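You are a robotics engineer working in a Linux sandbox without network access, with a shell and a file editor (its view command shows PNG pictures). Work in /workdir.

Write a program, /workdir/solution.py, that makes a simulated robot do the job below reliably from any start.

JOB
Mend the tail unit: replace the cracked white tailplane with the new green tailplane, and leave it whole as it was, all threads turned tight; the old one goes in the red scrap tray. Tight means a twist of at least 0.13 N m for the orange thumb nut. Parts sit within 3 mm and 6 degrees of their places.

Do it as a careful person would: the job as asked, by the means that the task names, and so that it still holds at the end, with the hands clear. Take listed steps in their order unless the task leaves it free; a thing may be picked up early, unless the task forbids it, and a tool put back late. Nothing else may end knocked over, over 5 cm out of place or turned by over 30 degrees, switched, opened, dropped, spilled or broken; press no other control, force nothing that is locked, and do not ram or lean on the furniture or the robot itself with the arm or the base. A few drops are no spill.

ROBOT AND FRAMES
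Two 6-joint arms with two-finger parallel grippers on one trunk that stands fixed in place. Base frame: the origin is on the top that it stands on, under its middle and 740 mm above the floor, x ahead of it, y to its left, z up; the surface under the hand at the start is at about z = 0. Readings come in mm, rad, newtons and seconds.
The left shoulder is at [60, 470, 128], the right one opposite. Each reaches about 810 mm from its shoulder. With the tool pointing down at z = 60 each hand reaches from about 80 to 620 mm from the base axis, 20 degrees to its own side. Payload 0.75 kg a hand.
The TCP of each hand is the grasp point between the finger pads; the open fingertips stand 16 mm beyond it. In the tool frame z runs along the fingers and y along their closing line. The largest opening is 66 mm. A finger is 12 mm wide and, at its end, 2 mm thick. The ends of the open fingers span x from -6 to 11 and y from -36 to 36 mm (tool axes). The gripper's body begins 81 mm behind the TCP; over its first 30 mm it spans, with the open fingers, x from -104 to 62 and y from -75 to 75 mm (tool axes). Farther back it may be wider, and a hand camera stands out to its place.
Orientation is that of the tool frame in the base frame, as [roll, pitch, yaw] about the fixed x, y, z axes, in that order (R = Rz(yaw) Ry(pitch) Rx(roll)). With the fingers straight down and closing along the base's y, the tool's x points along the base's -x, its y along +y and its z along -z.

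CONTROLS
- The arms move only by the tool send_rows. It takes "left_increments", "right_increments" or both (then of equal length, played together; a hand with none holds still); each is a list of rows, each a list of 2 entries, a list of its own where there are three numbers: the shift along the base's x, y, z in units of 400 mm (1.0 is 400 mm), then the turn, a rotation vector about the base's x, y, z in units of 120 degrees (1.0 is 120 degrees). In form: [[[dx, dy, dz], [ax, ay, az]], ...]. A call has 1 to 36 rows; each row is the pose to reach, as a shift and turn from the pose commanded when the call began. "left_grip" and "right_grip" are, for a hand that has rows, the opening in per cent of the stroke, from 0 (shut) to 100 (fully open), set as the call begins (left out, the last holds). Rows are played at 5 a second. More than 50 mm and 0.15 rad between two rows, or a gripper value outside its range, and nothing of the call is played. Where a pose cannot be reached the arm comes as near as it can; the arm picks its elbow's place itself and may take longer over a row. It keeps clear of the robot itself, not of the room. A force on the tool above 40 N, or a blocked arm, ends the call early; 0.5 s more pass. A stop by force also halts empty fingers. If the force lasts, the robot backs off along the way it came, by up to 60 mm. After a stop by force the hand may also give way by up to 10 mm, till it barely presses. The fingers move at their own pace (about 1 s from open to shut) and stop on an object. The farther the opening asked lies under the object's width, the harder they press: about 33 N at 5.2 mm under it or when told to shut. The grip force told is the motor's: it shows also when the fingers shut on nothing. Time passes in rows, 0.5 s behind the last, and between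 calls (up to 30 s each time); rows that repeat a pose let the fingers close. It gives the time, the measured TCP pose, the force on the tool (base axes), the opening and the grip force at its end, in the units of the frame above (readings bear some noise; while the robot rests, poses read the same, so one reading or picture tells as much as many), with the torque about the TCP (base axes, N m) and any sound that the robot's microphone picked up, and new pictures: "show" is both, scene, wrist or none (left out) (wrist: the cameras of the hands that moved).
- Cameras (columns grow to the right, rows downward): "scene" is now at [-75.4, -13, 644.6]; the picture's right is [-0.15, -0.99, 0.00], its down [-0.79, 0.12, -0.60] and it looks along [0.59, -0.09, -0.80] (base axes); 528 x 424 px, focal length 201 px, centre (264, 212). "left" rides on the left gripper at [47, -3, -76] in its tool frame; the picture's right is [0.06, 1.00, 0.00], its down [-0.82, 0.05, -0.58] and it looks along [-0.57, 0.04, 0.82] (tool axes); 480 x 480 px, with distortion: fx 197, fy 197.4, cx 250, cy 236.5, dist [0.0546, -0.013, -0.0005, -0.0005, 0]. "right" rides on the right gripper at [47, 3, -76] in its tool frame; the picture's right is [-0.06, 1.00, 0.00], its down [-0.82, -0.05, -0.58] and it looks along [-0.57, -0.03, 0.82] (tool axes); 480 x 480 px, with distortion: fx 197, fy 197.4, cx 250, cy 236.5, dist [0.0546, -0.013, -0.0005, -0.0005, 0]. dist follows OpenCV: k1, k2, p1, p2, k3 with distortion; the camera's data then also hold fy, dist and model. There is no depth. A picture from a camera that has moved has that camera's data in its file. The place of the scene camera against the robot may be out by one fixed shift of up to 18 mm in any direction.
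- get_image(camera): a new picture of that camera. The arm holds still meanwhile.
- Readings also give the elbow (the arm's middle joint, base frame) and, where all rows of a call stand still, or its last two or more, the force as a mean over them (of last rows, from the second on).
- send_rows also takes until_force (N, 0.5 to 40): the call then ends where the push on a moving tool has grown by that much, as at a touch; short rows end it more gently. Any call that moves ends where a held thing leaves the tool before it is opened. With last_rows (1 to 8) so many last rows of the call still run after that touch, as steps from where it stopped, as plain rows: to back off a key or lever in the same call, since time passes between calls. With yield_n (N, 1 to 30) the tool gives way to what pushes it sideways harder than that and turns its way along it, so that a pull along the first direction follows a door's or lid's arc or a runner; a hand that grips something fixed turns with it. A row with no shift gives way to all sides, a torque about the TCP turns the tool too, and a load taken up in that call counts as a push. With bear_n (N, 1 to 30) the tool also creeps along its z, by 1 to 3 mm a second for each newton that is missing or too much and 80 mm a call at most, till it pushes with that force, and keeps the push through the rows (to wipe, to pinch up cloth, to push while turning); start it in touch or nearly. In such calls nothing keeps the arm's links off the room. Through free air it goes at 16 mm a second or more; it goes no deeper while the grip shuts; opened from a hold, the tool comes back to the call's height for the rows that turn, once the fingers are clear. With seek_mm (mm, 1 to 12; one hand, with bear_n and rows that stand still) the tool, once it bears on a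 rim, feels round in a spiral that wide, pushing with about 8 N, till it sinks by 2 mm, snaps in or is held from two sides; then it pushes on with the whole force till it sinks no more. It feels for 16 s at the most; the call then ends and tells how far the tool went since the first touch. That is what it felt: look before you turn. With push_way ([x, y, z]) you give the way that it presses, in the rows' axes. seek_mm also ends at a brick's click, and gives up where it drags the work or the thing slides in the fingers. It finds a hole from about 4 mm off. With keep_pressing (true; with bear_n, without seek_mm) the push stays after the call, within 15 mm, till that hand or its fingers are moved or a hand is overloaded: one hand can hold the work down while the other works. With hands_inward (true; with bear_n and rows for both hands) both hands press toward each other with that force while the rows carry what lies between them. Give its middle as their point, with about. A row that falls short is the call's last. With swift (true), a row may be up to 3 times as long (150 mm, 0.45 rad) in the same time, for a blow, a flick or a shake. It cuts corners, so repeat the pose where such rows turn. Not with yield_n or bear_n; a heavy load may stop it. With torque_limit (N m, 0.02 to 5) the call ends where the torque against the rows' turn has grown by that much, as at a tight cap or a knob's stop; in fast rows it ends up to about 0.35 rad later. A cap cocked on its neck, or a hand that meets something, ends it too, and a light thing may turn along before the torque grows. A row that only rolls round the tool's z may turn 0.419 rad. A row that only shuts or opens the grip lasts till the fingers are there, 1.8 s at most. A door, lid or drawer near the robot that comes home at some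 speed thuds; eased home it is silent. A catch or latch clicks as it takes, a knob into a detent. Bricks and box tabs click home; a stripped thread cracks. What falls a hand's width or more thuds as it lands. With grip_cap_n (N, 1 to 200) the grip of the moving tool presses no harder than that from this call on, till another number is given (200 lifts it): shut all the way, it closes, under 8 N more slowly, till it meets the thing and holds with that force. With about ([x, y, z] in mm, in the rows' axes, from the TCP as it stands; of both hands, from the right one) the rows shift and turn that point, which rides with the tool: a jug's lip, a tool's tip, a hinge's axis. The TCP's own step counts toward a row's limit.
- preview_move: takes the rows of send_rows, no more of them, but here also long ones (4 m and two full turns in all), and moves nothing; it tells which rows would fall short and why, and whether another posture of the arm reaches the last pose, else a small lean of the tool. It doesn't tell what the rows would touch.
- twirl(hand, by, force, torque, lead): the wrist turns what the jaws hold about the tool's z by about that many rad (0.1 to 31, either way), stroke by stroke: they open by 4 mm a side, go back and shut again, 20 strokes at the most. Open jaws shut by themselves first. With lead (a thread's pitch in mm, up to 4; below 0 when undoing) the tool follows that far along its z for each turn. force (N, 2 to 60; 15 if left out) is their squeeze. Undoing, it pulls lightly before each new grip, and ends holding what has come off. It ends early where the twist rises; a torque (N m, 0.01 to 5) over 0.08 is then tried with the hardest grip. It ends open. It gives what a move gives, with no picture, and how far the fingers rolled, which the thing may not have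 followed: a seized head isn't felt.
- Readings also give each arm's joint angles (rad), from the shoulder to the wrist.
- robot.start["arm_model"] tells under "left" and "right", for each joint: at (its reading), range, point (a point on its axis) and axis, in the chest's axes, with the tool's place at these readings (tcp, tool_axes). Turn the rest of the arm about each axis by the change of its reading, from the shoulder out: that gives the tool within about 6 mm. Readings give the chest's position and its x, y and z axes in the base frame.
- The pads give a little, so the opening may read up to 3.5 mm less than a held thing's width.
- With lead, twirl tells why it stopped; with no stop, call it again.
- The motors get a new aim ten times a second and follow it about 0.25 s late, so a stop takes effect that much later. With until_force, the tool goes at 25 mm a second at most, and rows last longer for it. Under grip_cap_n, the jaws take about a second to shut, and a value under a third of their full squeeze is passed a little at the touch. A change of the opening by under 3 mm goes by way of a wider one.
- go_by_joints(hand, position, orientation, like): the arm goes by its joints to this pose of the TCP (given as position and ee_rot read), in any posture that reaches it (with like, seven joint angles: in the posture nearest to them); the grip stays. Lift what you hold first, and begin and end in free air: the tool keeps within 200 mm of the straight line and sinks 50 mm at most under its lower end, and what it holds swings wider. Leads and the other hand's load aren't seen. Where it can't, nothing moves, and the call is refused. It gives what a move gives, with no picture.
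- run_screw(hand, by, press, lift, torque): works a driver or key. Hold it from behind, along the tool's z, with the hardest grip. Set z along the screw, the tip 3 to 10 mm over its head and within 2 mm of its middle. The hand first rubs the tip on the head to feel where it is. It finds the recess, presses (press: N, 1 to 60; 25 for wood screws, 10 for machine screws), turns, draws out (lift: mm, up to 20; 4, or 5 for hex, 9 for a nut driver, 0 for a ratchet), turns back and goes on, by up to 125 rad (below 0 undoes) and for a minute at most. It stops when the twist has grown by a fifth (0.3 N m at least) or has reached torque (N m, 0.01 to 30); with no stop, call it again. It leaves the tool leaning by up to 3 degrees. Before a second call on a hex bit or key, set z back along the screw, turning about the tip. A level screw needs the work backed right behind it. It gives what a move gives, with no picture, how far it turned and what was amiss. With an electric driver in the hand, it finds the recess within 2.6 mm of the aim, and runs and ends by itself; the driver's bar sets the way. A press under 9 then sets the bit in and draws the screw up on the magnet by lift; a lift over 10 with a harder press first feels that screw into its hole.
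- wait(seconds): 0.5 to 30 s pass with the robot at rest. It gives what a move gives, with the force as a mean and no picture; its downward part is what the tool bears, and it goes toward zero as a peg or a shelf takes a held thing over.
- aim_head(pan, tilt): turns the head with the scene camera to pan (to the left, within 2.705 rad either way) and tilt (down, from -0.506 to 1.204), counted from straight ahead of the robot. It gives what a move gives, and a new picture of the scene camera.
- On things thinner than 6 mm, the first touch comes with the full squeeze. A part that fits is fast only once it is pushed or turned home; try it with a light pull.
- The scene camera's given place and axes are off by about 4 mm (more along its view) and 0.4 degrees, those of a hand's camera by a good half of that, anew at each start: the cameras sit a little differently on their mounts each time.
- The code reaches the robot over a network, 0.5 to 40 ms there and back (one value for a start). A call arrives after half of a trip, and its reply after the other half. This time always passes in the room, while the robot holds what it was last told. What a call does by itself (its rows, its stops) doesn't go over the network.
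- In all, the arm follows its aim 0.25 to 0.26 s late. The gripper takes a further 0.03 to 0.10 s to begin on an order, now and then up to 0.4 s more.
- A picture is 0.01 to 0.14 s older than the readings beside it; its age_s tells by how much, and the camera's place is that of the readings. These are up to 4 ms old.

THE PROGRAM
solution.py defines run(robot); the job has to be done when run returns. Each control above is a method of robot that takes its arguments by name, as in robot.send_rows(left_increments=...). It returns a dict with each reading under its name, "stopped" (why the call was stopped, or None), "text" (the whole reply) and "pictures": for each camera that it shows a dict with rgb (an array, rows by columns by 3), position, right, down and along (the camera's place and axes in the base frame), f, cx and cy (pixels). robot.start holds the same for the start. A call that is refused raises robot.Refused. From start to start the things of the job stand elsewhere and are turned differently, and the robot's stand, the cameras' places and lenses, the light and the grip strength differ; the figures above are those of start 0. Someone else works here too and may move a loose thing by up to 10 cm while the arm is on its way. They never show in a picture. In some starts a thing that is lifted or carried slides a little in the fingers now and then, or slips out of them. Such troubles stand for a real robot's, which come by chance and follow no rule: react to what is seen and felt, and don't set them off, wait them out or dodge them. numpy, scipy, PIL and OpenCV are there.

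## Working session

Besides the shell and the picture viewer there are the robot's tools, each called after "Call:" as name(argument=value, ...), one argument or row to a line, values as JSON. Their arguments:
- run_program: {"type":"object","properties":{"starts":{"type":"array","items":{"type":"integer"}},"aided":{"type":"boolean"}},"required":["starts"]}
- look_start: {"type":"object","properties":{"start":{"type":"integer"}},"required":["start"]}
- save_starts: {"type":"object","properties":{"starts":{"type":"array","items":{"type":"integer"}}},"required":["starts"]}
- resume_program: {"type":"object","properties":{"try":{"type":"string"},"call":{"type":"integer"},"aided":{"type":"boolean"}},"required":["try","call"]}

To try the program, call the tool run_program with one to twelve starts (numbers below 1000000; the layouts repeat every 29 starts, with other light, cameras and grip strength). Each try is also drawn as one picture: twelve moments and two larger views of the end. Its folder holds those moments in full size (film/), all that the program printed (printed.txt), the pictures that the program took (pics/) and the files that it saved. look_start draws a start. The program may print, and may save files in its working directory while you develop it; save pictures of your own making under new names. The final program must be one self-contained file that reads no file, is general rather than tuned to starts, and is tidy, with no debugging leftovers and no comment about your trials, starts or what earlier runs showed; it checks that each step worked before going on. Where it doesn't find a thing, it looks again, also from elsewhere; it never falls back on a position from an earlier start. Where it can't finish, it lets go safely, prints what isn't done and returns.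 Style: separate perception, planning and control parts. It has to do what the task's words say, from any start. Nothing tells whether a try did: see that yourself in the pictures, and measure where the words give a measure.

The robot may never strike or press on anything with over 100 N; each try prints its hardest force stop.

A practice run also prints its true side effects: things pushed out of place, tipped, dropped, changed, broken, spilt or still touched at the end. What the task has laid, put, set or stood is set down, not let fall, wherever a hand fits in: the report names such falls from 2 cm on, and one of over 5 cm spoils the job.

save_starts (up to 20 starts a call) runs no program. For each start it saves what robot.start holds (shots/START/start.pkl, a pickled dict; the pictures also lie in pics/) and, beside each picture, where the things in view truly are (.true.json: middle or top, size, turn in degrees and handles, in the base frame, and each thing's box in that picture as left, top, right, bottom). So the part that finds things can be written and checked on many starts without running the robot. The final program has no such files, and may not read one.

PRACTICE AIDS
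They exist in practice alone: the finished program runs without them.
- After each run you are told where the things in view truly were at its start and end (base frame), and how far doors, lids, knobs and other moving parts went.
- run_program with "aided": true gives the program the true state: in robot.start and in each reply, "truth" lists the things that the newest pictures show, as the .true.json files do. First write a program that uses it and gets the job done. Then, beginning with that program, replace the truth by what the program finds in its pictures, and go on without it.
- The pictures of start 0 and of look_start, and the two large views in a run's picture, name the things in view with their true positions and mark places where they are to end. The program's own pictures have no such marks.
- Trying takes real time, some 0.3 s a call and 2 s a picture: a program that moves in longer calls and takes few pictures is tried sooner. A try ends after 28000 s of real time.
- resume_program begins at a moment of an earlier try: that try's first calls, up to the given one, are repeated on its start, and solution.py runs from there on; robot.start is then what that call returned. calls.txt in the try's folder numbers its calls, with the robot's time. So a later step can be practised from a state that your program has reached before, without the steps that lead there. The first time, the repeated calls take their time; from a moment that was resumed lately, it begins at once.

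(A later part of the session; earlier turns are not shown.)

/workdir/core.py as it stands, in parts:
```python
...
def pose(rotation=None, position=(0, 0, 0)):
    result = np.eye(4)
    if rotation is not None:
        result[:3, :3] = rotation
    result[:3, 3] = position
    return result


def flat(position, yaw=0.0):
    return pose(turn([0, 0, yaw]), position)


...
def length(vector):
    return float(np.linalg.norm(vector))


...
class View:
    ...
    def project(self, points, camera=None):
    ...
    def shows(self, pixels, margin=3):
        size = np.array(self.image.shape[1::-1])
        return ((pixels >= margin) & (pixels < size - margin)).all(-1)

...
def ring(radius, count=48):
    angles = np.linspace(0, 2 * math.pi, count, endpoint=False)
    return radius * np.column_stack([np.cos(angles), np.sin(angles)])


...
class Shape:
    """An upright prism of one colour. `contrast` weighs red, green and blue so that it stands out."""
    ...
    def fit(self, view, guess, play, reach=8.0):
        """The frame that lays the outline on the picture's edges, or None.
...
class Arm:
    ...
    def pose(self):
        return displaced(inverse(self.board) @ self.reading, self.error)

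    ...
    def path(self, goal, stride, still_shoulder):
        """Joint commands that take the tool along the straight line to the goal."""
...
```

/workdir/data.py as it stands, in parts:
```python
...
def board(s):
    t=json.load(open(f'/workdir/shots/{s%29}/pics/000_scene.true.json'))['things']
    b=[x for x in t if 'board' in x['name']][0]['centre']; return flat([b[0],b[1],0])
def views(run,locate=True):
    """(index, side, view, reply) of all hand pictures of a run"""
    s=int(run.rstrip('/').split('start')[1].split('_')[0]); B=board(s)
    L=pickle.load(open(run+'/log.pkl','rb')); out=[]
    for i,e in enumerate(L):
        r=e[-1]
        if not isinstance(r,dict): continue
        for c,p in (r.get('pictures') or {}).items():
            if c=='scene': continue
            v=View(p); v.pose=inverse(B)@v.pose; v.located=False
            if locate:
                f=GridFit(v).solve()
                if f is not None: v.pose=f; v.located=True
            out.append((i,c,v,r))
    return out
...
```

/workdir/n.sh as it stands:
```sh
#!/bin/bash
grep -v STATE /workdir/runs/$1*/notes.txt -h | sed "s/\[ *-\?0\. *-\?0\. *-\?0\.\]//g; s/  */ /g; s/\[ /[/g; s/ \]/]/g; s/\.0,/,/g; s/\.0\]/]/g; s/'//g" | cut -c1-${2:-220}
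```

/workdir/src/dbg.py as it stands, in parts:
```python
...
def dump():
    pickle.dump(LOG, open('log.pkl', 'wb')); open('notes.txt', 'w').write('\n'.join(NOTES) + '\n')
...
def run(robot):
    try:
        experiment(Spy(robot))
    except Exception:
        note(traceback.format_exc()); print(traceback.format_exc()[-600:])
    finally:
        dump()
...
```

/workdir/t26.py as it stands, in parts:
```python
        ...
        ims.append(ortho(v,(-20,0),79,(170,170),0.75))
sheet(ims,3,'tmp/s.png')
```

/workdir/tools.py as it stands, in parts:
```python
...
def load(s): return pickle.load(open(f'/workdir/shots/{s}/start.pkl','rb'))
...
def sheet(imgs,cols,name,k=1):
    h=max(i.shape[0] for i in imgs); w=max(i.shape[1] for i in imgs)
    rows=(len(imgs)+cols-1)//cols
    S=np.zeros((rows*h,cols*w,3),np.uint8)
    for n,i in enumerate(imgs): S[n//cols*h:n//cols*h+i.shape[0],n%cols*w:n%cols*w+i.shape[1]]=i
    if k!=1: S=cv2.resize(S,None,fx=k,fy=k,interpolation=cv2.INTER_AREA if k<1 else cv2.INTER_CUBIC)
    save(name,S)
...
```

Call:
run_program(
  starts=[0,3,4,9,13,28],
  aided=true,
)

```text
start 0: the program ran to its end; ended at 255 s after 95 calls; force stops 0; side effects: tail old is still touched; picture: runs/017_start0/film.png
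truly, at the start (base frame, mm): new green tailplane middle [345.0, 250.0, 33.0], turned -90.0 degrees; orange thumb nut middle [270.0, 26.0, 93.0], turned -90.0 degrees; orange thumb nut middle [270.0, -26.0, 93.0], turned -90.0 degrees; cracked white tailplane middle [270.0, 0.0, 82.0], turned -90.0 degrees; tail scrap top [365.0, -235.0, 13.0], turned -90.0 degrees; red scrap tray middle [365.0, -235.0, 24.0], turned -90.0 degrees; tail boom middle [276.0, 0.0, 78.0], turned -90.0 degrees; tail repair board middle [290.0, 0.0, 15.0], turned -90.0 degrees; tail leaflet middle [551.0, -12.0, 133.0], turned -88.0 degrees
truly, at the end (base frame, mm): new green tailplane middle [345.0, 250.0, 33.0], turned -90.0 degrees; orange thumb nut middle [256.0, 199.0, 16.0], turned -61.0 degrees; orange thumb nut middle [255.0, -199.0, 16.0], turned 166.0 degrees; cracked white tailplane middle [367.0, -237.0, 171.0], turned -90.0 degrees; tail scrap top [365.0, -235.0, 13.0], turned -90.0 degrees; red scrap tray middle [365.0, -235.0, 24.0], turned -90.0 degrees; tail leaflet middle [551.0, -12.0, 133.0], turned -88.0 degrees; tail boom middle [277.0, 1.0, 78.0], turned -90.0 degrees; tail repair board middle [290.0, 0.0, 15.0], turned -90.0 degrees
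Traceback (most recent call last):
  File "solution.py", line 1150, in run
    experiment(Spy(robot))
    ~~~~~~~~~~^^^^^^^^^^^^
  File "solution.py", line 1172, in experiment
    Job(robot).run()
    ~~~~~~~~~~~~~~^^
  File "solution.py", line 1117, in run
    step()
    ~~~~^^
  File "solution.py", line 1086, in scrap_old_plane
    self.tray = self.see(arm, TRAY, self.tray, LEVEL)
                ~~~~~~~~^^^^^^^^^^^^^^^^^^^^^^^^^^^^^
  File "solution.py", line 889, in see
    raise Trouble("a thing is not where it was expected")
<run_path>.Trouble: a thing is not where it was expected

start 3: the program ran to its end; ended at 243 s after 91 calls; force stops 0; side effects: tail old is still touched; picture: runs/017_start3/film.png
truly, at the start (base frame, mm): new green tailplane middle [395.0, 200.0, 33.0], turned -90.0 degrees; orange thumb nut middle [320.0, -24.0, 93.0], turned -90.0 degrees; orange thumb nut middle [320.0, -76.0, 93.0], turned -90.0 degrees; cracked white tailplane middle [320.0, -50.0, 82.0], turned -90.0 degrees; tail scrap top [415.0, -285.0, 13.0], turned -90.0 degrees; tail boom middle [326.0, -50.0, 78.0], turned -90.0 degrees; tail repair board middle [340.0, -50.0, 15.0], turned -90.0 degrees; tail leaflet middle [598.0, -34.0, 133.0], turned -92.0 degrees; red scrap tray middle [415.0, -285.0, 24.0], turned -90.0 degrees
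truly, at the end (base frame, mm): new green tailplane middle [395.0, 200.0, 33.0], turned -90.0 degrees; orange thumb nut middle [305.0, -309.0, 16.0], turned 147.0 degrees; orange thumb nut middle [305.0, -250.0, 16.0], turned 174.0 degrees; cracked white tailplane middle [413.0, -282.0, 170.0], turned -90.0 degrees; tail scrap top [415.0, -285.0, 13.0], turned -90.0 degrees; red scrap tray middle [415.0, -285.0, 24.0], turned -90.0 degrees; tail boom middle [328.0, -51.0, 78.0], turned -89.0 degrees; tail repair board middle [340.0, -50.0, 15.0], turned -90.0 degrees; tail leaflet middle [598.0, -34.0, 133.0], turned -92.0 degrees
Traceback (most recent call last):
  File "solution.py", line 1150, in run
    experiment(Spy(robot))
    ~~~~~~~~~~^^^^^^^^^^^^
  File "solution.py", line 1172, in experiment
    Job(robot).run()
    ~~~~~~~~~~~~~~^^
  File "solution.py", line 1117, in run
    step()
    ~~~~^^
  File "solution.py", line 1086, in scrap_old_plane
    self.tray = self.see(arm, TRAY, self.tray, LEVEL)
                ~~~~~~~~^^^^^^^^^^^^^^^^^^^^^^^^^^^^^
  File "solution.py", line 889, in see
    raise Trouble("a thing is not where it was expected")
<run_path>.Trouble: a thing is not where it was expected

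start 4: the program ran to its end; ended at 112 s after 42 calls; force stops 0; side effects: tail nut is still touched; picture: runs/017_start4/film.png
truly, at the start (base frame, mm): new green tailplane middle [395.0, 300.0, 33.0], turned -90.0 degrees; orange thumb nut middle [320.0, 76.0, 93.0], turned -90.0 degrees; orange thumb nut middle [320.0, 24.0, 93.0], turned -90.0 degrees; cracked white tailplane middle [320.0, 50.0, 82.0], turned -90.0 degrees; tail scrap top [415.0, -185.0, 13.0], turned -90.0 degrees; tail boom middle [326.0, 50.0, 78.0], turned -90.0 degrees; red scrap tray middle [415.0, -185.0, 24.0], turned -90.0 degrees; tail repair board middle [340.0, 50.0, 15.0], turned -90.0 degrees; tail leaflet middle [599.0, 86.0, 133.0], turned -90.0 degrees
truly, at the end (base frame, mm): new green tailplane middle [395.0, 300.0, 33.0], turned -90.0 degrees; orange thumb nut middle [320.0, 78.0, 93.0], turned -89.0 degrees; orange thumb nut middle [308.0, 253.0, 33.0], turned -49.0 degrees; cracked white tailplane middle [321.0, 52.0, 82.0], turned -89.0 degrees; tail scrap top [415.0, -185.0, 13.0], turned -90.0 degrees; tail boom middle [327.0, 52.0, 78.0], turned -89.0 degrees; tail repair board middle [340.0, 50.0, 15.0], turned -90.0 degrees; red scrap tray middle [415.0, -185.0, 24.0], turned -90.0 degrees; tail leaflet middle [599.0, 86.0, 133.0], turned -90.0 degrees
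           ~~~~~~~~~~~~~~~~~^^^
  File "solution.py", line 992, in take_off_nut
    self.park(arm, number, held)
    ~~~~~~~~~^^^^^^^^^^^^^^^^^^^
  File "solution.py", line 978, in park
    held = self.nut_in_hand(arm, held)
  File "solution.py", line 988, in nut_in_hand
    return inverse(arm.pose) @ self.see(arm, NUT, arm.pose @ held, [3, 1, 0, 0, 0, 0])
                               ~~~~~~~~^^^^^^^^^^^^^^^^^^^^^^^^^^^^^^^^^^^^^^^^^^^^^^^
  File "solution.py", line 889, in see
    raise Trouble("a thing is not where it was expected")
<run_path>.Trouble: a thing is not where it was expected

start 9: the program ran to its end; ended at 227 s after 85 calls; force stops 0; side effects: tail nut is still touched; picture: runs/017_start9/film.png
truly, at the start (base frame, mm): new green tailplane middle [295.0, 250.0, 33.0], turned -90.0 degrees; orange thumb nut middle [220.0, 26.0, 93.0], turned -90.0 degrees; orange thumb nut middle [220.0, -26.0, 93.0], turned -90.0 degrees; cracked white tailplane middle [220.0, 0.0, 82.0], turned -90.0 degrees; tail scrap top [315.0, -235.0, 13.0], turned -90.0 degrees; tail leaflet middle [510.0, 32.0, 133.0], turned -91.0 degrees; red scrap tray middle [315.0, -235.0, 24.0], turned -90.0 degrees; tail boom middle [226.0, 0.0, 78.0], turned -90.0 degrees; tail repair board middle [240.0, 0.0, 15.0], turned -90.0 degrees
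truly, at the end (base frame, mm): new green tailplane middle [295.0, 250.0, 33.0], turned -90.0 degrees; orange thumb nut middle [206.0, 201.0, 33.0], turned -60.0 degrees; orange thumb nut middle [205.0, -200.0, 16.0], turned 158.0 degrees; cracked white tailplane middle [221.0, 0.0, 83.0], turned -89.0 degrees; tail scrap top [315.0, -235.0, 13.0], turned -90.0 degrees; tail boom middle [228.0, 0.0, 78.0], turned -89.0 degrees; tail repair board middle [240.0, 0.0, 15.0], turned -90.0 degrees; red scrap tray middle [315.0, -235.0, 24.0], turned -90.0 degrees; tail leaflet middle [510.0, 32.0, 133.0], turned -91.0 degrees
           ~~~~~~~~~~~~~~~~~^^^
  File "solution.py", line 992, in take_off_nut
    self.park(arm, number, held)
    ~~~~~~~~~^^^^^^^^^^^^^^^^^^^
  File "solution.py", line 978, in park
    held = self.nut_in_hand(arm, held)
  File "solution.py", line 988, in nut_in_hand
    return inverse(arm.pose) @ self.see(arm, NUT, arm.pose @ held, [3, 1, 0, 0, 0, 0])
                               ~~~~~~~~^^^^^^^^^^^^^^^^^^^^^^^^^^^^^^^^^^^^^^^^^^^^^^^
  File "solution.py", line 889, in see
    raise Trouble("a thing is not where it was expected")
<run_path>.Trouble: a thing is not where it was expected

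start 13: the program ran to its end; ended at 261 s after 108 calls; force stops 0; side effects: tail old is still touched; picture: runs/017_start13/film.png
truly, at the start (base frame, mm): new green tailplane middle [345.0, 300.0, 33.0], turned -90.0 degrees; orange thumb nut middle [270.0, 76.0, 93.0], turned -90.0 degrees; orange thumb nut middle [270.0, 24.0, 93.0], turned -90.0 degrees; cracked white tailplane middle [270.0, 50.0, 82.0], turned -90.0 degrees; tail scrap top [365.0, -185.0, 13.0], turned -90.0 degrees; red scrap tray middle [365.0, -185.0, 24.0], turned -90.0 degrees; tail boom middle [276.0, 50.0, 78.0], turned -90.0 degrees; tail repair board middle [290.0, 50.0, 15.0], turned -90.0 degrees; tail leaflet middle [553.0, 39.0, 133.0], turned -87.0 degrees
truly, at the end (base frame, mm): new green tailplane middle [345.0, 300.0, 33.0], turned -90.0 degrees; orange thumb nut middle [257.0, 310.0, 16.0], turned -66.0 degrees; orange thumb nut middle [256.0, 250.0, 16.0], turned -60.0 degrees; cracked white tailplane middle [275.0, 53.0, 115.0], turned -92.0 degrees; tail scrap top [365.0, -185.0, 13.0], turned -90.0 degrees; tail boom middle [280.0, 53.0, 78.0], turned -92.0 degrees; tail repair board middle [290.0, 50.0, 15.0], turned -90.0 degrees; red scrap tray middle [365.0, -185.0, 24.0], turned -90.0 degrees; tail leaflet middle [553.0, 39.0, 133.0], turned -87.0 degrees
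_plane
    held = self.pick_plane(self.use(arm), grasp, OLD_PLANE, self.old_plane)
  File "solution.py", line 1068, in pick_plane
    return self.plane_in_hand(arm, shape, held)
           ~~~~~~~~~~~~~~~~~~^^^^^^^^^^^^^^^^^^
  File "solution.py", line 1072, in plane_in_hand
    found = inverse(arm.pose) @ self.see(arm, shape, arm.pose @ held, PLANE_IN_HAND)
                                ~~~~~~~~^^^^^^^^^^^^^^^^^^^^^^^^^^^^^^^^^^^^^^^^^^^^
  File "solution.py", line 889, in see
    raise Trouble("a thing is not where it was expected")
<run_path>.Trouble: a thing is not where it was expected

start 28: the program ran to its end; ended at 256 s after 101 calls; force stops 0; side effects: tail old is still touched; picture: runs/017_start28/film.png
truly, at the start (base frame, mm): new green tailplane middle [395.0, 250.0, 33.0], turned -90.0 degrees; orange thumb nut middle [320.0, 26.0, 93.0], turned -90.0 degrees; orange thumb nut middle [320.0, -26.0, 93.0], turned -90.0 degrees; cracked white tailplane middle [320.0, 0.0, 82.0], turned -90.0 degrees; tail scrap top [415.0, -235.0, 13.0], turned -90.0 degrees; tail boom middle [326.0, 0.0, 78.0], turned -90.0 degrees; red scrap tray middle [415.0, -235.0, 24.0], turned -90.0 degrees; tail repair board middle [340.0, 0.0, 15.0], turned -90.0 degrees; tail leaflet middle [601.0, -90.0, 133.0], turned -89.0 degrees
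truly, at the end (base frame, mm): new green tailplane middle [395.0, 250.0, 33.0], turned -90.0 degrees; orange thumb nut middle [304.0, 200.0, 16.0], turned -62.0 degrees; orange thumb nut middle [303.0, -200.0, 16.0], turned 164.0 degrees; cracked white tailplane middle [414.0, -233.0, 165.0], turned -90.0 degrees; tail scrap top [415.0, -235.0, 13.0], turned -90.0 degrees; red scrap tray middle [415.0, -235.0, 24.0], turned -90.0 degrees; tail leaflet middle [601.0, -90.0, 133.0], turned -89.0 degrees; tail boom middle [328.0, -2.0, 78.0], turned -88.0 degrees; tail repair board middle [340.0, 0.0, 15.0], turned -90.0 degrees
Traceback (most recent call last):
  File "solution.py", line 1150, in run
    experiment(Spy(robot))
    ~~~~~~~~~~^^^^^^^^^^^^
  File "solution.py", line 1172, in experiment
    Job(robot).run()
    ~~~~~~~~~~~~~~^^
  File "solution.py", line 1117, in run
    step()
    ~~~~^^
  File "solution.py", line 1086, in scrap_old_plane
    self.tray = self.see(arm, TRAY, self.tray, LEVEL)
                ~~~~~~~~^^^^^^^^^^^^^^^^^^^^^^^^^^^^^
  File "solution.py", line 889, in see
    raise Trouble("a thing is not where it was expected")
<run_path>.Trouble: a thing is not where it was expected
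```

```bash
cd /workdir; sed -i 's/; print(traceback.format_exc()\[-600:\])/; print("EXC", traceback.format_exc().splitlines()[-1])/' src/dbg.py; for s in 4 9 13 0; do ./n.sh 017_start$s 190 | grep -v "^ \|Trouble" | tail -5 | head -4; done; cat > last.py <<'EOF'
import sys
from data import *
ims=[]
for a in sys.argv[1:]:
    run,_,idx=a.partition(':'); L=pickle.load(open('runs/'+run+'/log.pkl','rb'))
    for i in ([int(x) for x in idx.split(',')] if idx else [max(k+1 for k,e in enumerate(L) if e[2].get('pictures'))]):
        for c,p in (L[i-1][2].get('pictures') or {}).items():
            im=np.ascontiguousarray(p['rgb'] if c=='scene' else p['rgb'][::-1,::-1]); cv2.putText(im,'%s %d %s'%(run,i,c),(4,16),0,0.55,(255,255,0),2); ims.append(im)
sheet(ims,min(3,len(ims)),'tmp/s.png')
EOF
python3 last.py 017_start0 017_start3 017_start4 017_start9 017_start13 017_start28
```

```text
[43] see nut l True [-33.33 201.95 42.3] [0.18 -0.38 1.13] share 1.00 ([-32, 203, 33], -49, 0)
[43] free [1.12 -0.12 1.42] [0. 179.99 -0.13] [1.05 -0.23 4.87]
[43] see nut l True None share 0.56 ([-32, 203, 33], -49, 0)
[43] Traceback (most recent call last):
[86] see nut l True [-35.09 200.54 42.26] [-0.12 -0.28 0.59] share 0.93 ([-34, 201, 33], -60, 0)
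[86] free [0.32 0.17 1.63] [0. 179.66 -0.14] [-0.94 -0.26 5.86]
[86] see nut l True None share 0.56 ([-34, 201, 33], -60, 0)
[86] Traceback (most recent call last):
[108] see white r True [-15.57 2.88 86.23] [0.22 -0.02 -2.09] share 0.83 ([-15, 4, 83], -92, 0)
[108] slid [0.64 0.5 -0.27] [0.19 -2.42 -0.11]
[109] see white r True None share 0.50 ([-15, 3, 115], -92, 0)
[109] Traceback (most recent call last):
[96] see white r True [77.05 -236.62 174.28] [0.32 -0.16 0.12] share 0.79 ([77, -237, 171], -90, 1)
[96] slid [0. 0.03 -0.03] [0.01 0.11 -0.]
[96] see tray r True None share 0.71 ([75, -235, 24], -90, 0)
[96] Traceback (most recent call last):
```

View /workdir/tmp/s.png

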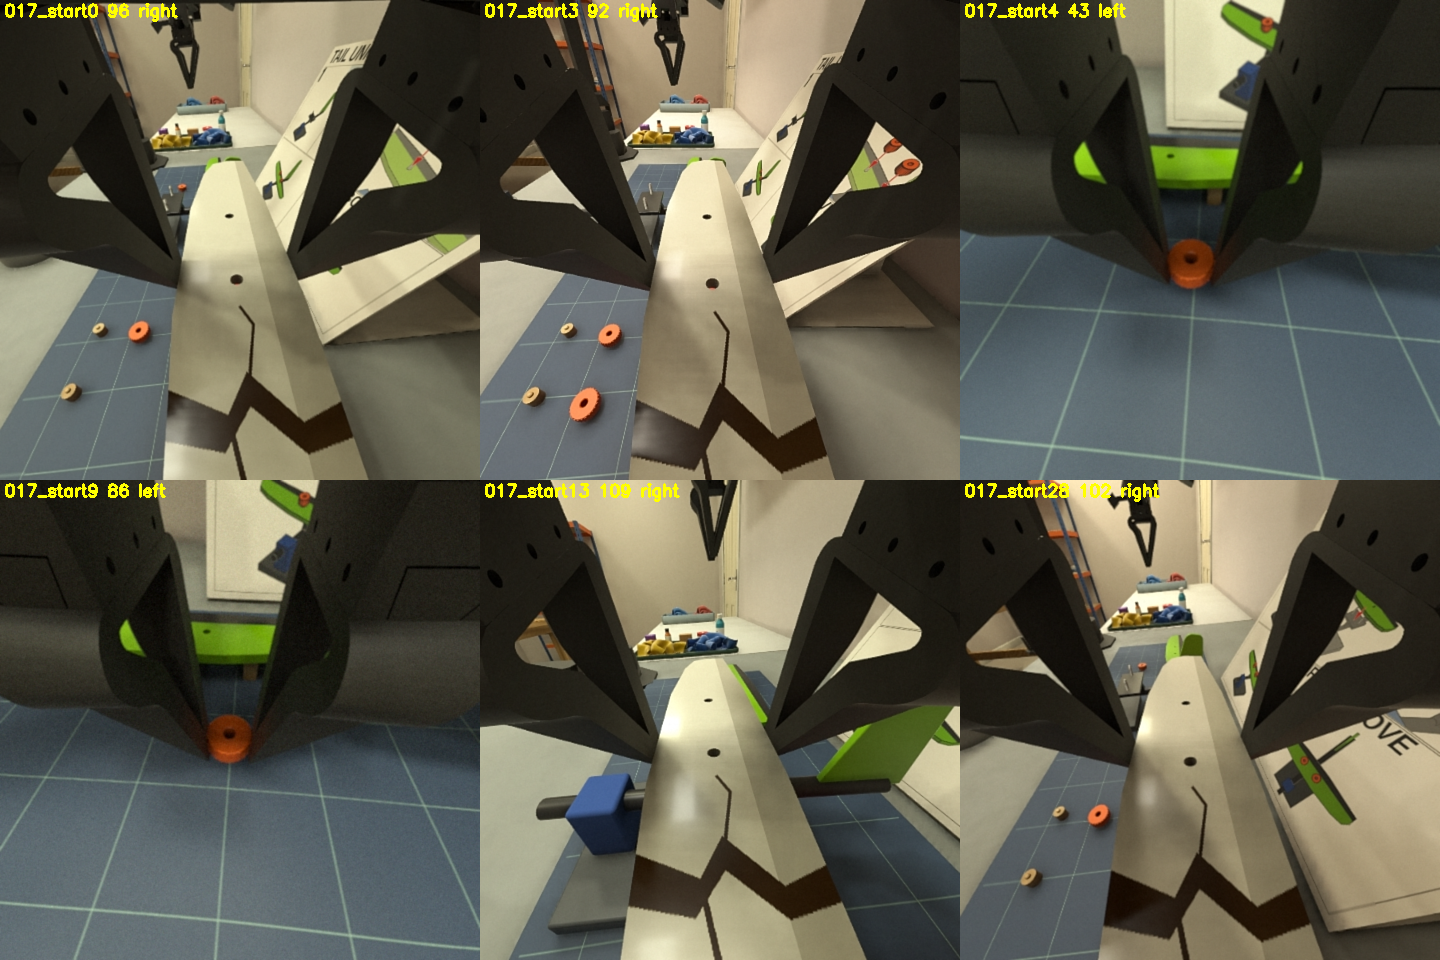

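```bash
cd /workdir && cat > t28.py <<'EOF'
from data import *
import core
rows=[]
if not os.path.exists('tmp/v17.pkl'):
    out=[]
    for run in sorted(glob.glob('runs/017_*'))+['runs/013_start0','runs/013_start4']:
        s=int(run.split('start')[1]); b=board(s)[:3,3]
        for i,c,v,r in views(run):
            if not v.located: continue
            for t in r.get('truth') or []:
                if 'nut' in t['name'] and t['tilt']==0:
                    p=np.array(t['centre'])-b+[0,0,7]; d=length(p-v.pose[:3,3])
                    if d<135 and v.shows(v.project(p),20) and (p[2]==23 or (p[2]==100 and i<18)):
                        v.image=v.image.astype(np.uint8); out.append((run,i,v,p,d))
    pickle.dump(out,open('tmp/v17.pkl','wb'))
D=pickle.load(open('tmp/v17.pkl','rb'))
for run,i,v,p,d in D: v.image=v.image.astype(np.float32)
for rad,sides,con in ((10.35,(-0.25,-9.5),(1,-1,0)),(10.5,(-0.25,-9.5),(1,-1,0)),(10.5,(0,-10),(1,-1,0)),(10.5,(0,-10),(1,-0.5,-0.5)),(10.5,(0,-10),(1,0,-1))):
    N=Shape(ring(rad),sides,orange,con); res={23:[],100:[]}
    for run,i,v,p,d in D:
        f=N.fit(v,flat(p),[3,3,8,0,0,0],5)
        if f is not None: res[p[2]].append((f[2,3]-p[2],N.share))
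    print(rad,sides,con,[(k,len(a),np.mean(a,0),np.std(a,0)[0].round(2)) for k,a in res.items()])
    if rad==10.35: print(np.array(res[23])[:,0],np.array(res[100])[:,0])
EOF
python3 t28.py
```

```text
10.35 (-0.25, -9.5) (1, -1, 0) [(23, 26, array([2.6 , 0.99]), np.float64(0.65)), (100, 21, array([1.55, 0.99]), np.float64(0.47))]
[3.61 2.75 2.89 2.29 2.85 2.88 3.37 2.97 2.33 2.95 3.07 1.8  2.24 3.47 1.41 1.62 2.89 1.94 2.22 3.46 2.95 1.98 2.09 2.39 1.48 3.63] [2.22 1.49 1.76 1.86 1.08 1.31 1.09 1.37 1.33 1.74 1.15 1.22 0.72 2.84 1.36 1.91 2.23 1.46 1.68 1.65 1.12]
10.5 (-0.25, -9.5) (1, -1, 0) [(23, 26, array([1.35, 1.  ]), np.float64(0.43)), (100, 21, array([0.27, 0.99]), np.float64(0.45))]
10.5 (0, -10) (1, -1, 0) [(23, 26, array([0.26, 1.  ]), np.float64(0.54)), (100, 21, array([-0.28,  0.98]), np.float64(0.7))]
10.5 (0, -10) (1, -0.5, -0.5) [(23, 26, array([-0.21,  0.99]), np.float64(0.42)), (100, 21, array([-0.47,  0.99]), np.float64(0.78))]
10.5 (0, -10) (1, 0, -1) [(23, 26, array([-0.53,  0.99]), np.float64(0.37)), (100, 21, array([-0.63,  0.98]), np.float64(0.85))]
```

```bash
cd /workdir && ls && cat mk.sh && wc -l src/* && cat src/a_geom.py src/b_view.py
```

```text
__pycache__
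core.py
data.py
exp0.py
exp1.py
exp2.py
exp3.py
exp4.py
exp5.py
exp6.py
exp7.py
exp8.py
exp9.py
explib.py
full.py
kin.py
last.py
lib6.py
lib8.py
mk.sh
mkstate.py
n.sh
pics
runs
shots
solution.py
src
start0
state.py
t1.py
t10.py
t11.py
t12.py
t13.py
t14.py
t15.py
t16.py
t17.py
t18.py
t19.py
t2.py
t20.py
t21.py
t22.py
t23.py
t24.py
t25.py
t26.py
t27.py
t28.py
t3.py
t4.py
t5.py
t6.py
t7.py
t8.py
t9.py
tmp
tools.py
vis.py
#!/bin/bash
cd /workdir; cat src/[a-z]_*.py src/dbg.py "$@" > solution.py; python3 -m py_compile solution.py; cat src/[a-z]_*.py > core.py
   85 src/a_geom.py
  245 src/b_view.py
  215 src/c_things.py
   66 src/d_plan.py
   50 src/dbg.py
  219 src/e_arm.py
  290 src/f_job.py
 1170 total
import itertools
import math

import cv2
import numpy as np
from scipy import ndimage as ndi
from scipy.optimize import least_squares
from scipy.spatial import cKDTree
from scipy.spatial.transform import Rotation

# ----------------------------------------------------------------------------
# Geometry helpers (millimetres and radians; poses are 4 x 4 matrices)
# ----------------------------------------------------------------------------


def turn(vector):
    return Rotation.from_rotvec(vector).as_matrix()


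def turn_of(matrix):
    return Rotation.from_matrix(matrix).as_rotvec()


def pose(rotation=None, position=(0, 0, 0)):
    result = np.eye(4)
    if rotation is not None:
        result[:3, :3] = rotation
    result[:3, 3] = position
    return result


def flat(position, yaw=0.0):
    return pose(turn([0, 0, yaw]), position)


def downward(position, yaw=0.0, pitch=0.0):
    """A tool pose with the fingers down; at yaw 0 they close along y."""
    return pose(turn([0, 0, yaw]) @ turn([0, pitch, 0]) @ np.diag([-1.0, 1.0, -1.0]), position)


def inverse(frame):
    return pose(frame[:3, :3].T, -frame[:3, :3].T @ frame[:3, 3])


def carry(frame, points):
    return np.asarray(points, float) @ frame[:3, :3].T + frame[:3, 3]


def offset(goal, start):
    """The shift and the turn vector that lead from start to goal."""
    return np.r_[goal[:3, 3] - start[:3, 3], turn_of(goal[:3, :3] @ start[:3, :3].T)]


def displaced(frame, step):
    return pose(turn(step[3:]) @ frame[:3, :3], frame[:3, 3] + step[:3])


def shifted(frame, shift):
    return pose(frame[:3, :3], frame[:3, 3] + shift)


def raised(frame, height):
    return shifted(frame, [0, 0, height])


def yaw_of(frame):
    return math.atan2(-frame[0, 1], frame[1, 1])


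def wrapped(angle):
    return (angle + math.pi) % (2 * math.pi) - math.pi


def length(vector):
    return float(np.linalg.norm(vector))


def unit(vectors):
    return vectors / np.maximum(np.linalg.norm(vectors, axis=-1, keepdims=True), 1e-9)


def orthonormal(matrix):
    left, _, right = np.linalg.svd(matrix)
    return left @ right


# ----------------------------------------------------------------------------
# Perception: cameras
# ----------------------------------------------------------------------------

BOARD_TOP = 9.0
BOARD_HALF = np.array([140.0, 400.0])
GRID = 50.0
CAMERA_MOUNT = {
    "right": pose(turn(np.radians([-26.90, -28.55, 90.21])), [47.0, 2.6, -76.3]),
    "left": pose(turn(np.radians([-28.10, -26.45, 83.63])), [47.0, -2.6, -76.3]),
}
# Straight edges of a finger in the tool frame; y counts from the pad's face.
FINGER_EDGES = np.array([[[-1.6, 0.14, 16.0], [-23.4, 6.2, -45.0]],
                         [[9.0, 0.35, 15.8], [-1.0, 0.21, 15.5]],
                         [[17.52, 20.74, -30.0], [8.01, 2.36, 15.5]]])


def sample(image, points):
    """Bilinear look-up at pixel positions of any leading shape."""
    points = np.asarray(points, float)
    where = [points[..., 1].ravel(), points[..., 0].ravel()]
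    layers = [image] if image.ndim == 2 else np.moveaxis(image, 2, 0)
    values = np.stack([ndi.map_coordinates(layer, where, order=1, mode="nearest") for layer in layers], -1)
    return values.reshape(points.shape[:-1] + image.shape[2:])


class View:
    """One picture with its lens, and the camera's pose in the frame in use."""

    def __init__(self, picture):
        self.image = np.asarray(picture["rgb"], np.float32)
        self.focal = np.array([picture["f"], picture.get("fy", picture["f"])], float)
        self.centre = np.array([picture["cx"], picture["cy"]], float) - 0.5
        self.dist = np.array(picture.get("dist", np.zeros(5)), float)
        axes = np.column_stack([picture["right"], picture["down"], picture["along"]])
        self.pose = pose(orthonormal(axes), picture["position"])

    def rays(self, pixels):
        """Directions in the camera's own axes."""
        lens = np.array([[self.focal[0], 0, self.centre[0]], [0, self.focal[1], self.centre[1]], [0, 0, 1]])
        pixels = np.asarray(pixels, float).reshape(-1, 1, 2)
        plain = cv2.undistortPointsIter(pixels, lens, self.dist, None, None, (3, 20, 1e-6)).reshape(-1, 2)
        return np.column_stack([plain, np.ones(len(plain))])

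    def project(self, points, camera=None):
        local = carry(inverse(self.pose if camera is None else camera), points)
        depth = np.maximum(local[..., 2], 1e-3)
        x, y = local[..., 0] / depth, local[..., 1] / depth
        k1, k2, p1, p2, k3 = self.dist
        r2 = np.minimum(x * x + y * y, 4.0)
        gain = 1 + r2 * (k1 + r2 * (k2 + r2 * k3))
        bent = np.stack([x * gain + 2 * p1 * x * y + p2 * (r2 + 2 * x * x),
                         y * gain + p1 * (r2 + 2 * y * y) + 2 * p2 * x * y], -1)
        return bent * self.focal + self.centre

    def on_plane(self, pixels, height):
        """Where the pixels' rays meet the level plane at this height."""
        ways = self.rays(pixels) @ self.pose[:3, :3].T
        eye = self.pose[:3, 3]
        return eye + ways * ((height - eye[2]) / np.minimum(ways[:, 2], -1e-3))[:, None]

    def shows(self, pixels, margin=3):
        size = np.array(self.image.shape[1::-1])
        return ((pixels >= margin) & (pixels < size - margin)).all(-1)

    def outline(self, points, ways, camera=None):
        """Pixels of edge points, and the picture's normals to their directions."""
        pixels = self.project(points, camera)
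        along = unit(self.project(points + 0.1 * ways, camera) - pixels)
        return pixels, np.stack([-along[..., 1], along[..., 0]], -1)


def find_steps(layer, pixels, normals, reach):
    """Along each normal: the place where the layer rises most steeply, and that slope."""
    steps = np.arange(-reach, reach + 0.01, 0.5)
    line = pixels[:, None] + steps[None, :, None] * normals[:, None]
    beside = (normals[:, ::-1] * [-1, 1])[:, None]
    profile = sum(sample(layer, line + k * beside) for k in (-0.7, 0, 0.7)) / 3
    slope = 2 * ndi.gaussian_filter1d(profile, 1.5, axis=1, order=1, mode="nearest")
    peak = np.clip(slope.argmax(1), 1, len(steps) - 2)
    before, top, after = (slope[np.arange(len(pixels)), peak + k] for k in (-1, 0, 1))
    fraction = np.clip(0.5 * (before - after) / np.minimum(before - 2 * top + after, -1e-6), -1, 1)
    inside = (peak > 1) & (peak < len(steps) - 2)
    return pixels + (steps[peak] + 0.5 * fraction)[:, None] * normals, top * inside


def finger_outline(opening):
    points, ways = [], []
    for side in (-1, 1):
        for edge, shares in zip(FINGER_EDGES, (np.linspace(0.05, 0.8, 20), np.linspace(0.2, 0.8, 6),
                                               np.linspace(0.2, 0.95, 16))):
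            first, last = (edge + [0, opening / 2, 0]) * [1, side, 1]
            points += [first + share * (last - first) for share in shares]
            ways += [side * unit(last - first)] * len(shares)
    return np.array(points), np.array(ways)


def measure_mount(view, side, opening):
    """The hand camera's pose in the tool frame, from the open fingers' outline; None if unclear."""
    nominal = CAMERA_MOUNT[side]
    light = 16 * np.sqrt(view.image.max(2) + 1)
    soft = ndi.gaussian_filter(light, 1.5)
    points, ways = finger_outline(opening)
    across, deep = np.arange(-7.5, 7.6, 1.5), np.arange(-12, 12.1, 1.5)
    trials = np.stack(np.meshgrid(across, across, deep), -1).reshape(-1, 3) @ nominal[:3, :3].T
    pixels, normals = view.outline(points - trials[:, None], ways, nominal)
    inner = sample(soft, pixels - 3 * normals)
    score = np.clip(sample(soft, pixels + 3 * normals) - inner, -10, 40) - np.maximum(inner - 140, 0)
    step = np.r_[trials[score.sum(1).argmax()], 0, 0, 0]
    for reach in (7, 4, 3):
        pixels, normals = view.outline(points, ways, displaced(nominal, step))
        found, slope = find_steps(light, pixels, normals, reach)
        clear = (slope > 5) & view.shows(pixels, 8)

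        def misfit(trial):
            pixels, normals = view.outline(points, ways, displaced(nominal, trial))
            return np.r_[((found - pixels) * normals).sum(1) * clear, 200 * trial[3:]]

        fit = least_squares(misfit, step, loss="cauchy", f_scale=reach / 8, x_scale="jac", max_nfev=15)
        step = fit.x
    agreeing = clear & (np.abs(fit.fun[:len(points)]) < 0.6)
    return displaced(nominal, step) if agreeing.mean() > 0.65 else None


def grid_ridges(view):
    """Points on the thin light lines of the board, with their normals in the picture."""
    grey = view.image @ np.float32([0.3, 0.6, 0.1])
    gx, gy, xx, xy, yy = (ndi.gaussian_filter(grey, 1.1, order=order)
                          for order in ((0, 1), (1, 0), (0, 2), (1, 1), (2, 0)))
    spread = np.hypot(xx - yy, 2 * xy)
    sharp, blunt = (spread - xx - yy) / 2, (spread + xx + yy) / 2
    weight = np.maximum(sharp, 0)
    angle = 0.5 * np.arctan2(ndi.gaussian_filter(-2 * xy * weight, 1.5),
                             ndi.gaussian_filter((yy - xx) * weight, 1.5))
    nx, ny = np.cos(angle), np.sin(angle)
    bend = -(xx * nx * nx + 2 * xy * nx * ny + yy * ny * ny)
    crest = (gx * nx + gy * ny) / np.maximum(bend, 1e-6)
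    ridge = ((bend > np.maximum(0.8, 0.016 * ndi.gaussian_filter(grey, 3))) & (np.abs(blunt) < 0.5 * sharp)
             & (np.abs(crest) * np.maximum(np.abs(nx), np.abs(ny)) <= 0.55))
    rows, columns = np.nonzero(ridge)
    normals = np.column_stack([nx[ridge], ny[ridge]])
    points = np.column_stack([columns, rows]) + crest[ridge][:, None] * normals
    soft = cv2.GaussianBlur(view.image, (0, 0), 1.0)
    one, middle, other = (sample(soft, points + k * normals) for k in (-3.5, 0, 3.5))
    ground = (one + other) / 2
    keep = (view.shows(points, 4) & (np.abs(one - other).max(1) < 0.12 * ground.mean(1) + 3)
            & (ground[:, 2] > 0.8 * ground[:, 0]) & (ground[:, 2] > 0.7 * ground[:, 1])
            & (ground.mean(1) > 18) & ((middle - np.maximum(one, other))[:, 1] > 1.5))
    points, normals = points[keep], normals[keep]
    if len(points) < 20:
        return points[:0], normals[:0]
    pairs = cKDTree(points).query_pairs(14.0, output_type="ndarray")
    own, mate = np.r_[pairs[:, 0], pairs[:, 1]], np.r_[pairs[:, 1], pairs[:, 0]]
    dx, dy = (points[mate] - points[own]).T
    for width in (1.6, 0.9):
        in_line = ((np.abs(dx * normals[own, 0] + dy * normals[own, 1]) < width)
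                   & (np.abs((normals[own] * normals[mate]).sum(1)) > 0.9))
        count = np.bincount(own[in_line], minlength=len(points)) + 1
        mx, my, sxx, sxy, syy = (np.bincount(own[in_line], values[in_line], len(points)) / count
                                 for values in (dx, dy, dx * dx, dx * dy, dy * dy))
        sxx, sxy, syy = sxx - mx * mx, sxy - mx * my, syy - my * my
        angle = 0.5 * np.arctan2(2 * sxy, sxx - syy)
        normals = np.column_stack([-np.sin(angle), np.cos(angle)])
    keep = (count >= 7) & (sxx + syy > 8)
    return points[keep], normals[keep]


class GridFit:
    """Finds the camera's pose over the board from its grid; the expected pose settles the cell."""

    def __init__(self, view):
        self.expected = view.pose
        self.focal = view.focal.mean()
        points, normals = grid_ridges(view)
        if len(points):
            near = (np.abs(view.on_plane(points, BOARD_TOP)[:, :2]) < BOARD_HALF + 90).all(1)
            points, normals = points[near], normals[near]
        self.count = len(points)
        if self.count:
            self.rays = view.rays(points)
            self.ahead = view.rays(points + normals[:, ::-1] * [-1, 1])

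    def families(self, rotation):
        """For each point the board axis (0 or 1) along which its line runs."""
        here, ahead = self.rays @ rotation.T, self.ahead @ rotation.T
        way = np.abs(ahead[:, :2] / ahead[:, 2:] - here[:, :2] / here[:, 2:])
        return (way[:, 1] > way[:, 0]).astype(int)

    def rotation_from_directions(self):
        rotation = self.expected[:3, :3]
        planes = unit(np.cross(self.rays, self.ahead))
        for scale in (0.15, 0.1, 0.06, 0.04, 0.03, 0.02, 0.02):
            ways, normals = np.eye(3)[self.families(rotation)], planes @ rotation.T
            error, slope = (normals * ways).sum(1), np.cross(normals, ways)
            weighted = slope.T / (1 + (error / scale) ** 2) ** 2
            rotation = turn(-np.linalg.solve(weighted @ slope + 0.01 * np.eye(3), weighted @ error)) @ rotation
        return rotation

    def position_from_spacing(self, rotation):
        across = 1 - self.families(rotation)
        ways = self.rays @ rotation.T
        slopes = ways[:, :2] / -ways[:, 2:]
        heights = self.expected[2, 3] - BOARD_TOP + np.arange(-24, 24.1)
        waves = np.exp(2j * np.pi * np.outer(heights, slopes[np.arange(self.count), across]) / GRID)
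        waves /= 1 + (slopes ** 2).sum(1)
        sums = np.stack([waves[:, across == axis].sum(1) for axis in (0, 1)], 1)
        best = np.abs(sums).sum(1).argmax()
        return np.r_[-np.angle(sums[best]) * GRID / (2 * np.pi), heights[best] + BOARD_TOP]

    def refine(self, rotation, eye):
        """Returns the pose, the share of the points that agree, and the position's spread."""
        family = self.families(rotation)
        ways, index = np.eye(3)[family], (np.arange(self.count), 1 - family)
        for scale in (4, 3, 2, 1.2, 0.8, 0.5, 0.5, 0.5):
            eye[:2] -= GRID * np.round((eye[:2] - self.expected[:2, 3]) / GRID)
            rays = self.rays @ rotation.T
            line = eye + rays * ((BOARD_TOP - eye[2]) / np.minimum(rays[:, 2], -1e-3))[:, None]
            line[index] = GRID * np.round(line[index] / GRID)
            planes = np.cross(line - eye, ways)
            gain = self.focal / np.linalg.norm((planes @ rotation)[:, :2], axis=1)
            error = (planes * rays).sum(1) * gain
            slope = np.column_stack([np.cross(rays, ways), np.cross(rays, planes)]) * gain[:, None]
            usable = (np.abs(line[:, :2]) < BOARD_HALF).all(1) & (np.abs(line[index]) < BOARD_HALF[1] - 1.5 * GRID)
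            weighted = slope.T * usable / (1 + (error / scale) ** 2) ** 2
            normal = weighted @ slope + np.diag([1e-4] * 3 + [1.0] * 3)
            step = -np.linalg.solve(normal, weighted @ error)
            eye, rotation = eye + step[:3], turn(step[3:]) @ rotation
        share = (usable & (np.abs(error) < 0.7)).sum() / max(usable.sum(), 0.5 * self.count)
        return pose(rotation, eye), share, 0.5 * math.sqrt(np.trace(np.linalg.inv(normal)[:3, :3]))

    def solve(self):
        """The camera's pose, or None where the grid is not seen well enough."""
        if self.count < 120:
            return None
        aimed = self.rotation_from_directions()
        nudges = [np.zeros(3)] + [sign * 0.05 * axis for axis in np.eye(3)[:2] for sign in (1, -1)]
        for rotation in [self.expected[:3, :3]] + [turn(nudge) @ aimed for nudge in nudges]:
            found, share, spread = self.refine(rotation, self.position_from_spacing(rotation))
            step = offset(found, self.expected)
            if share > 0.85 and spread < 1.5 and abs(step[2]) < 25 and length(step[3:]) < 0.25:
                self.share, self.spread = share, spread
                return found
        return None
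```

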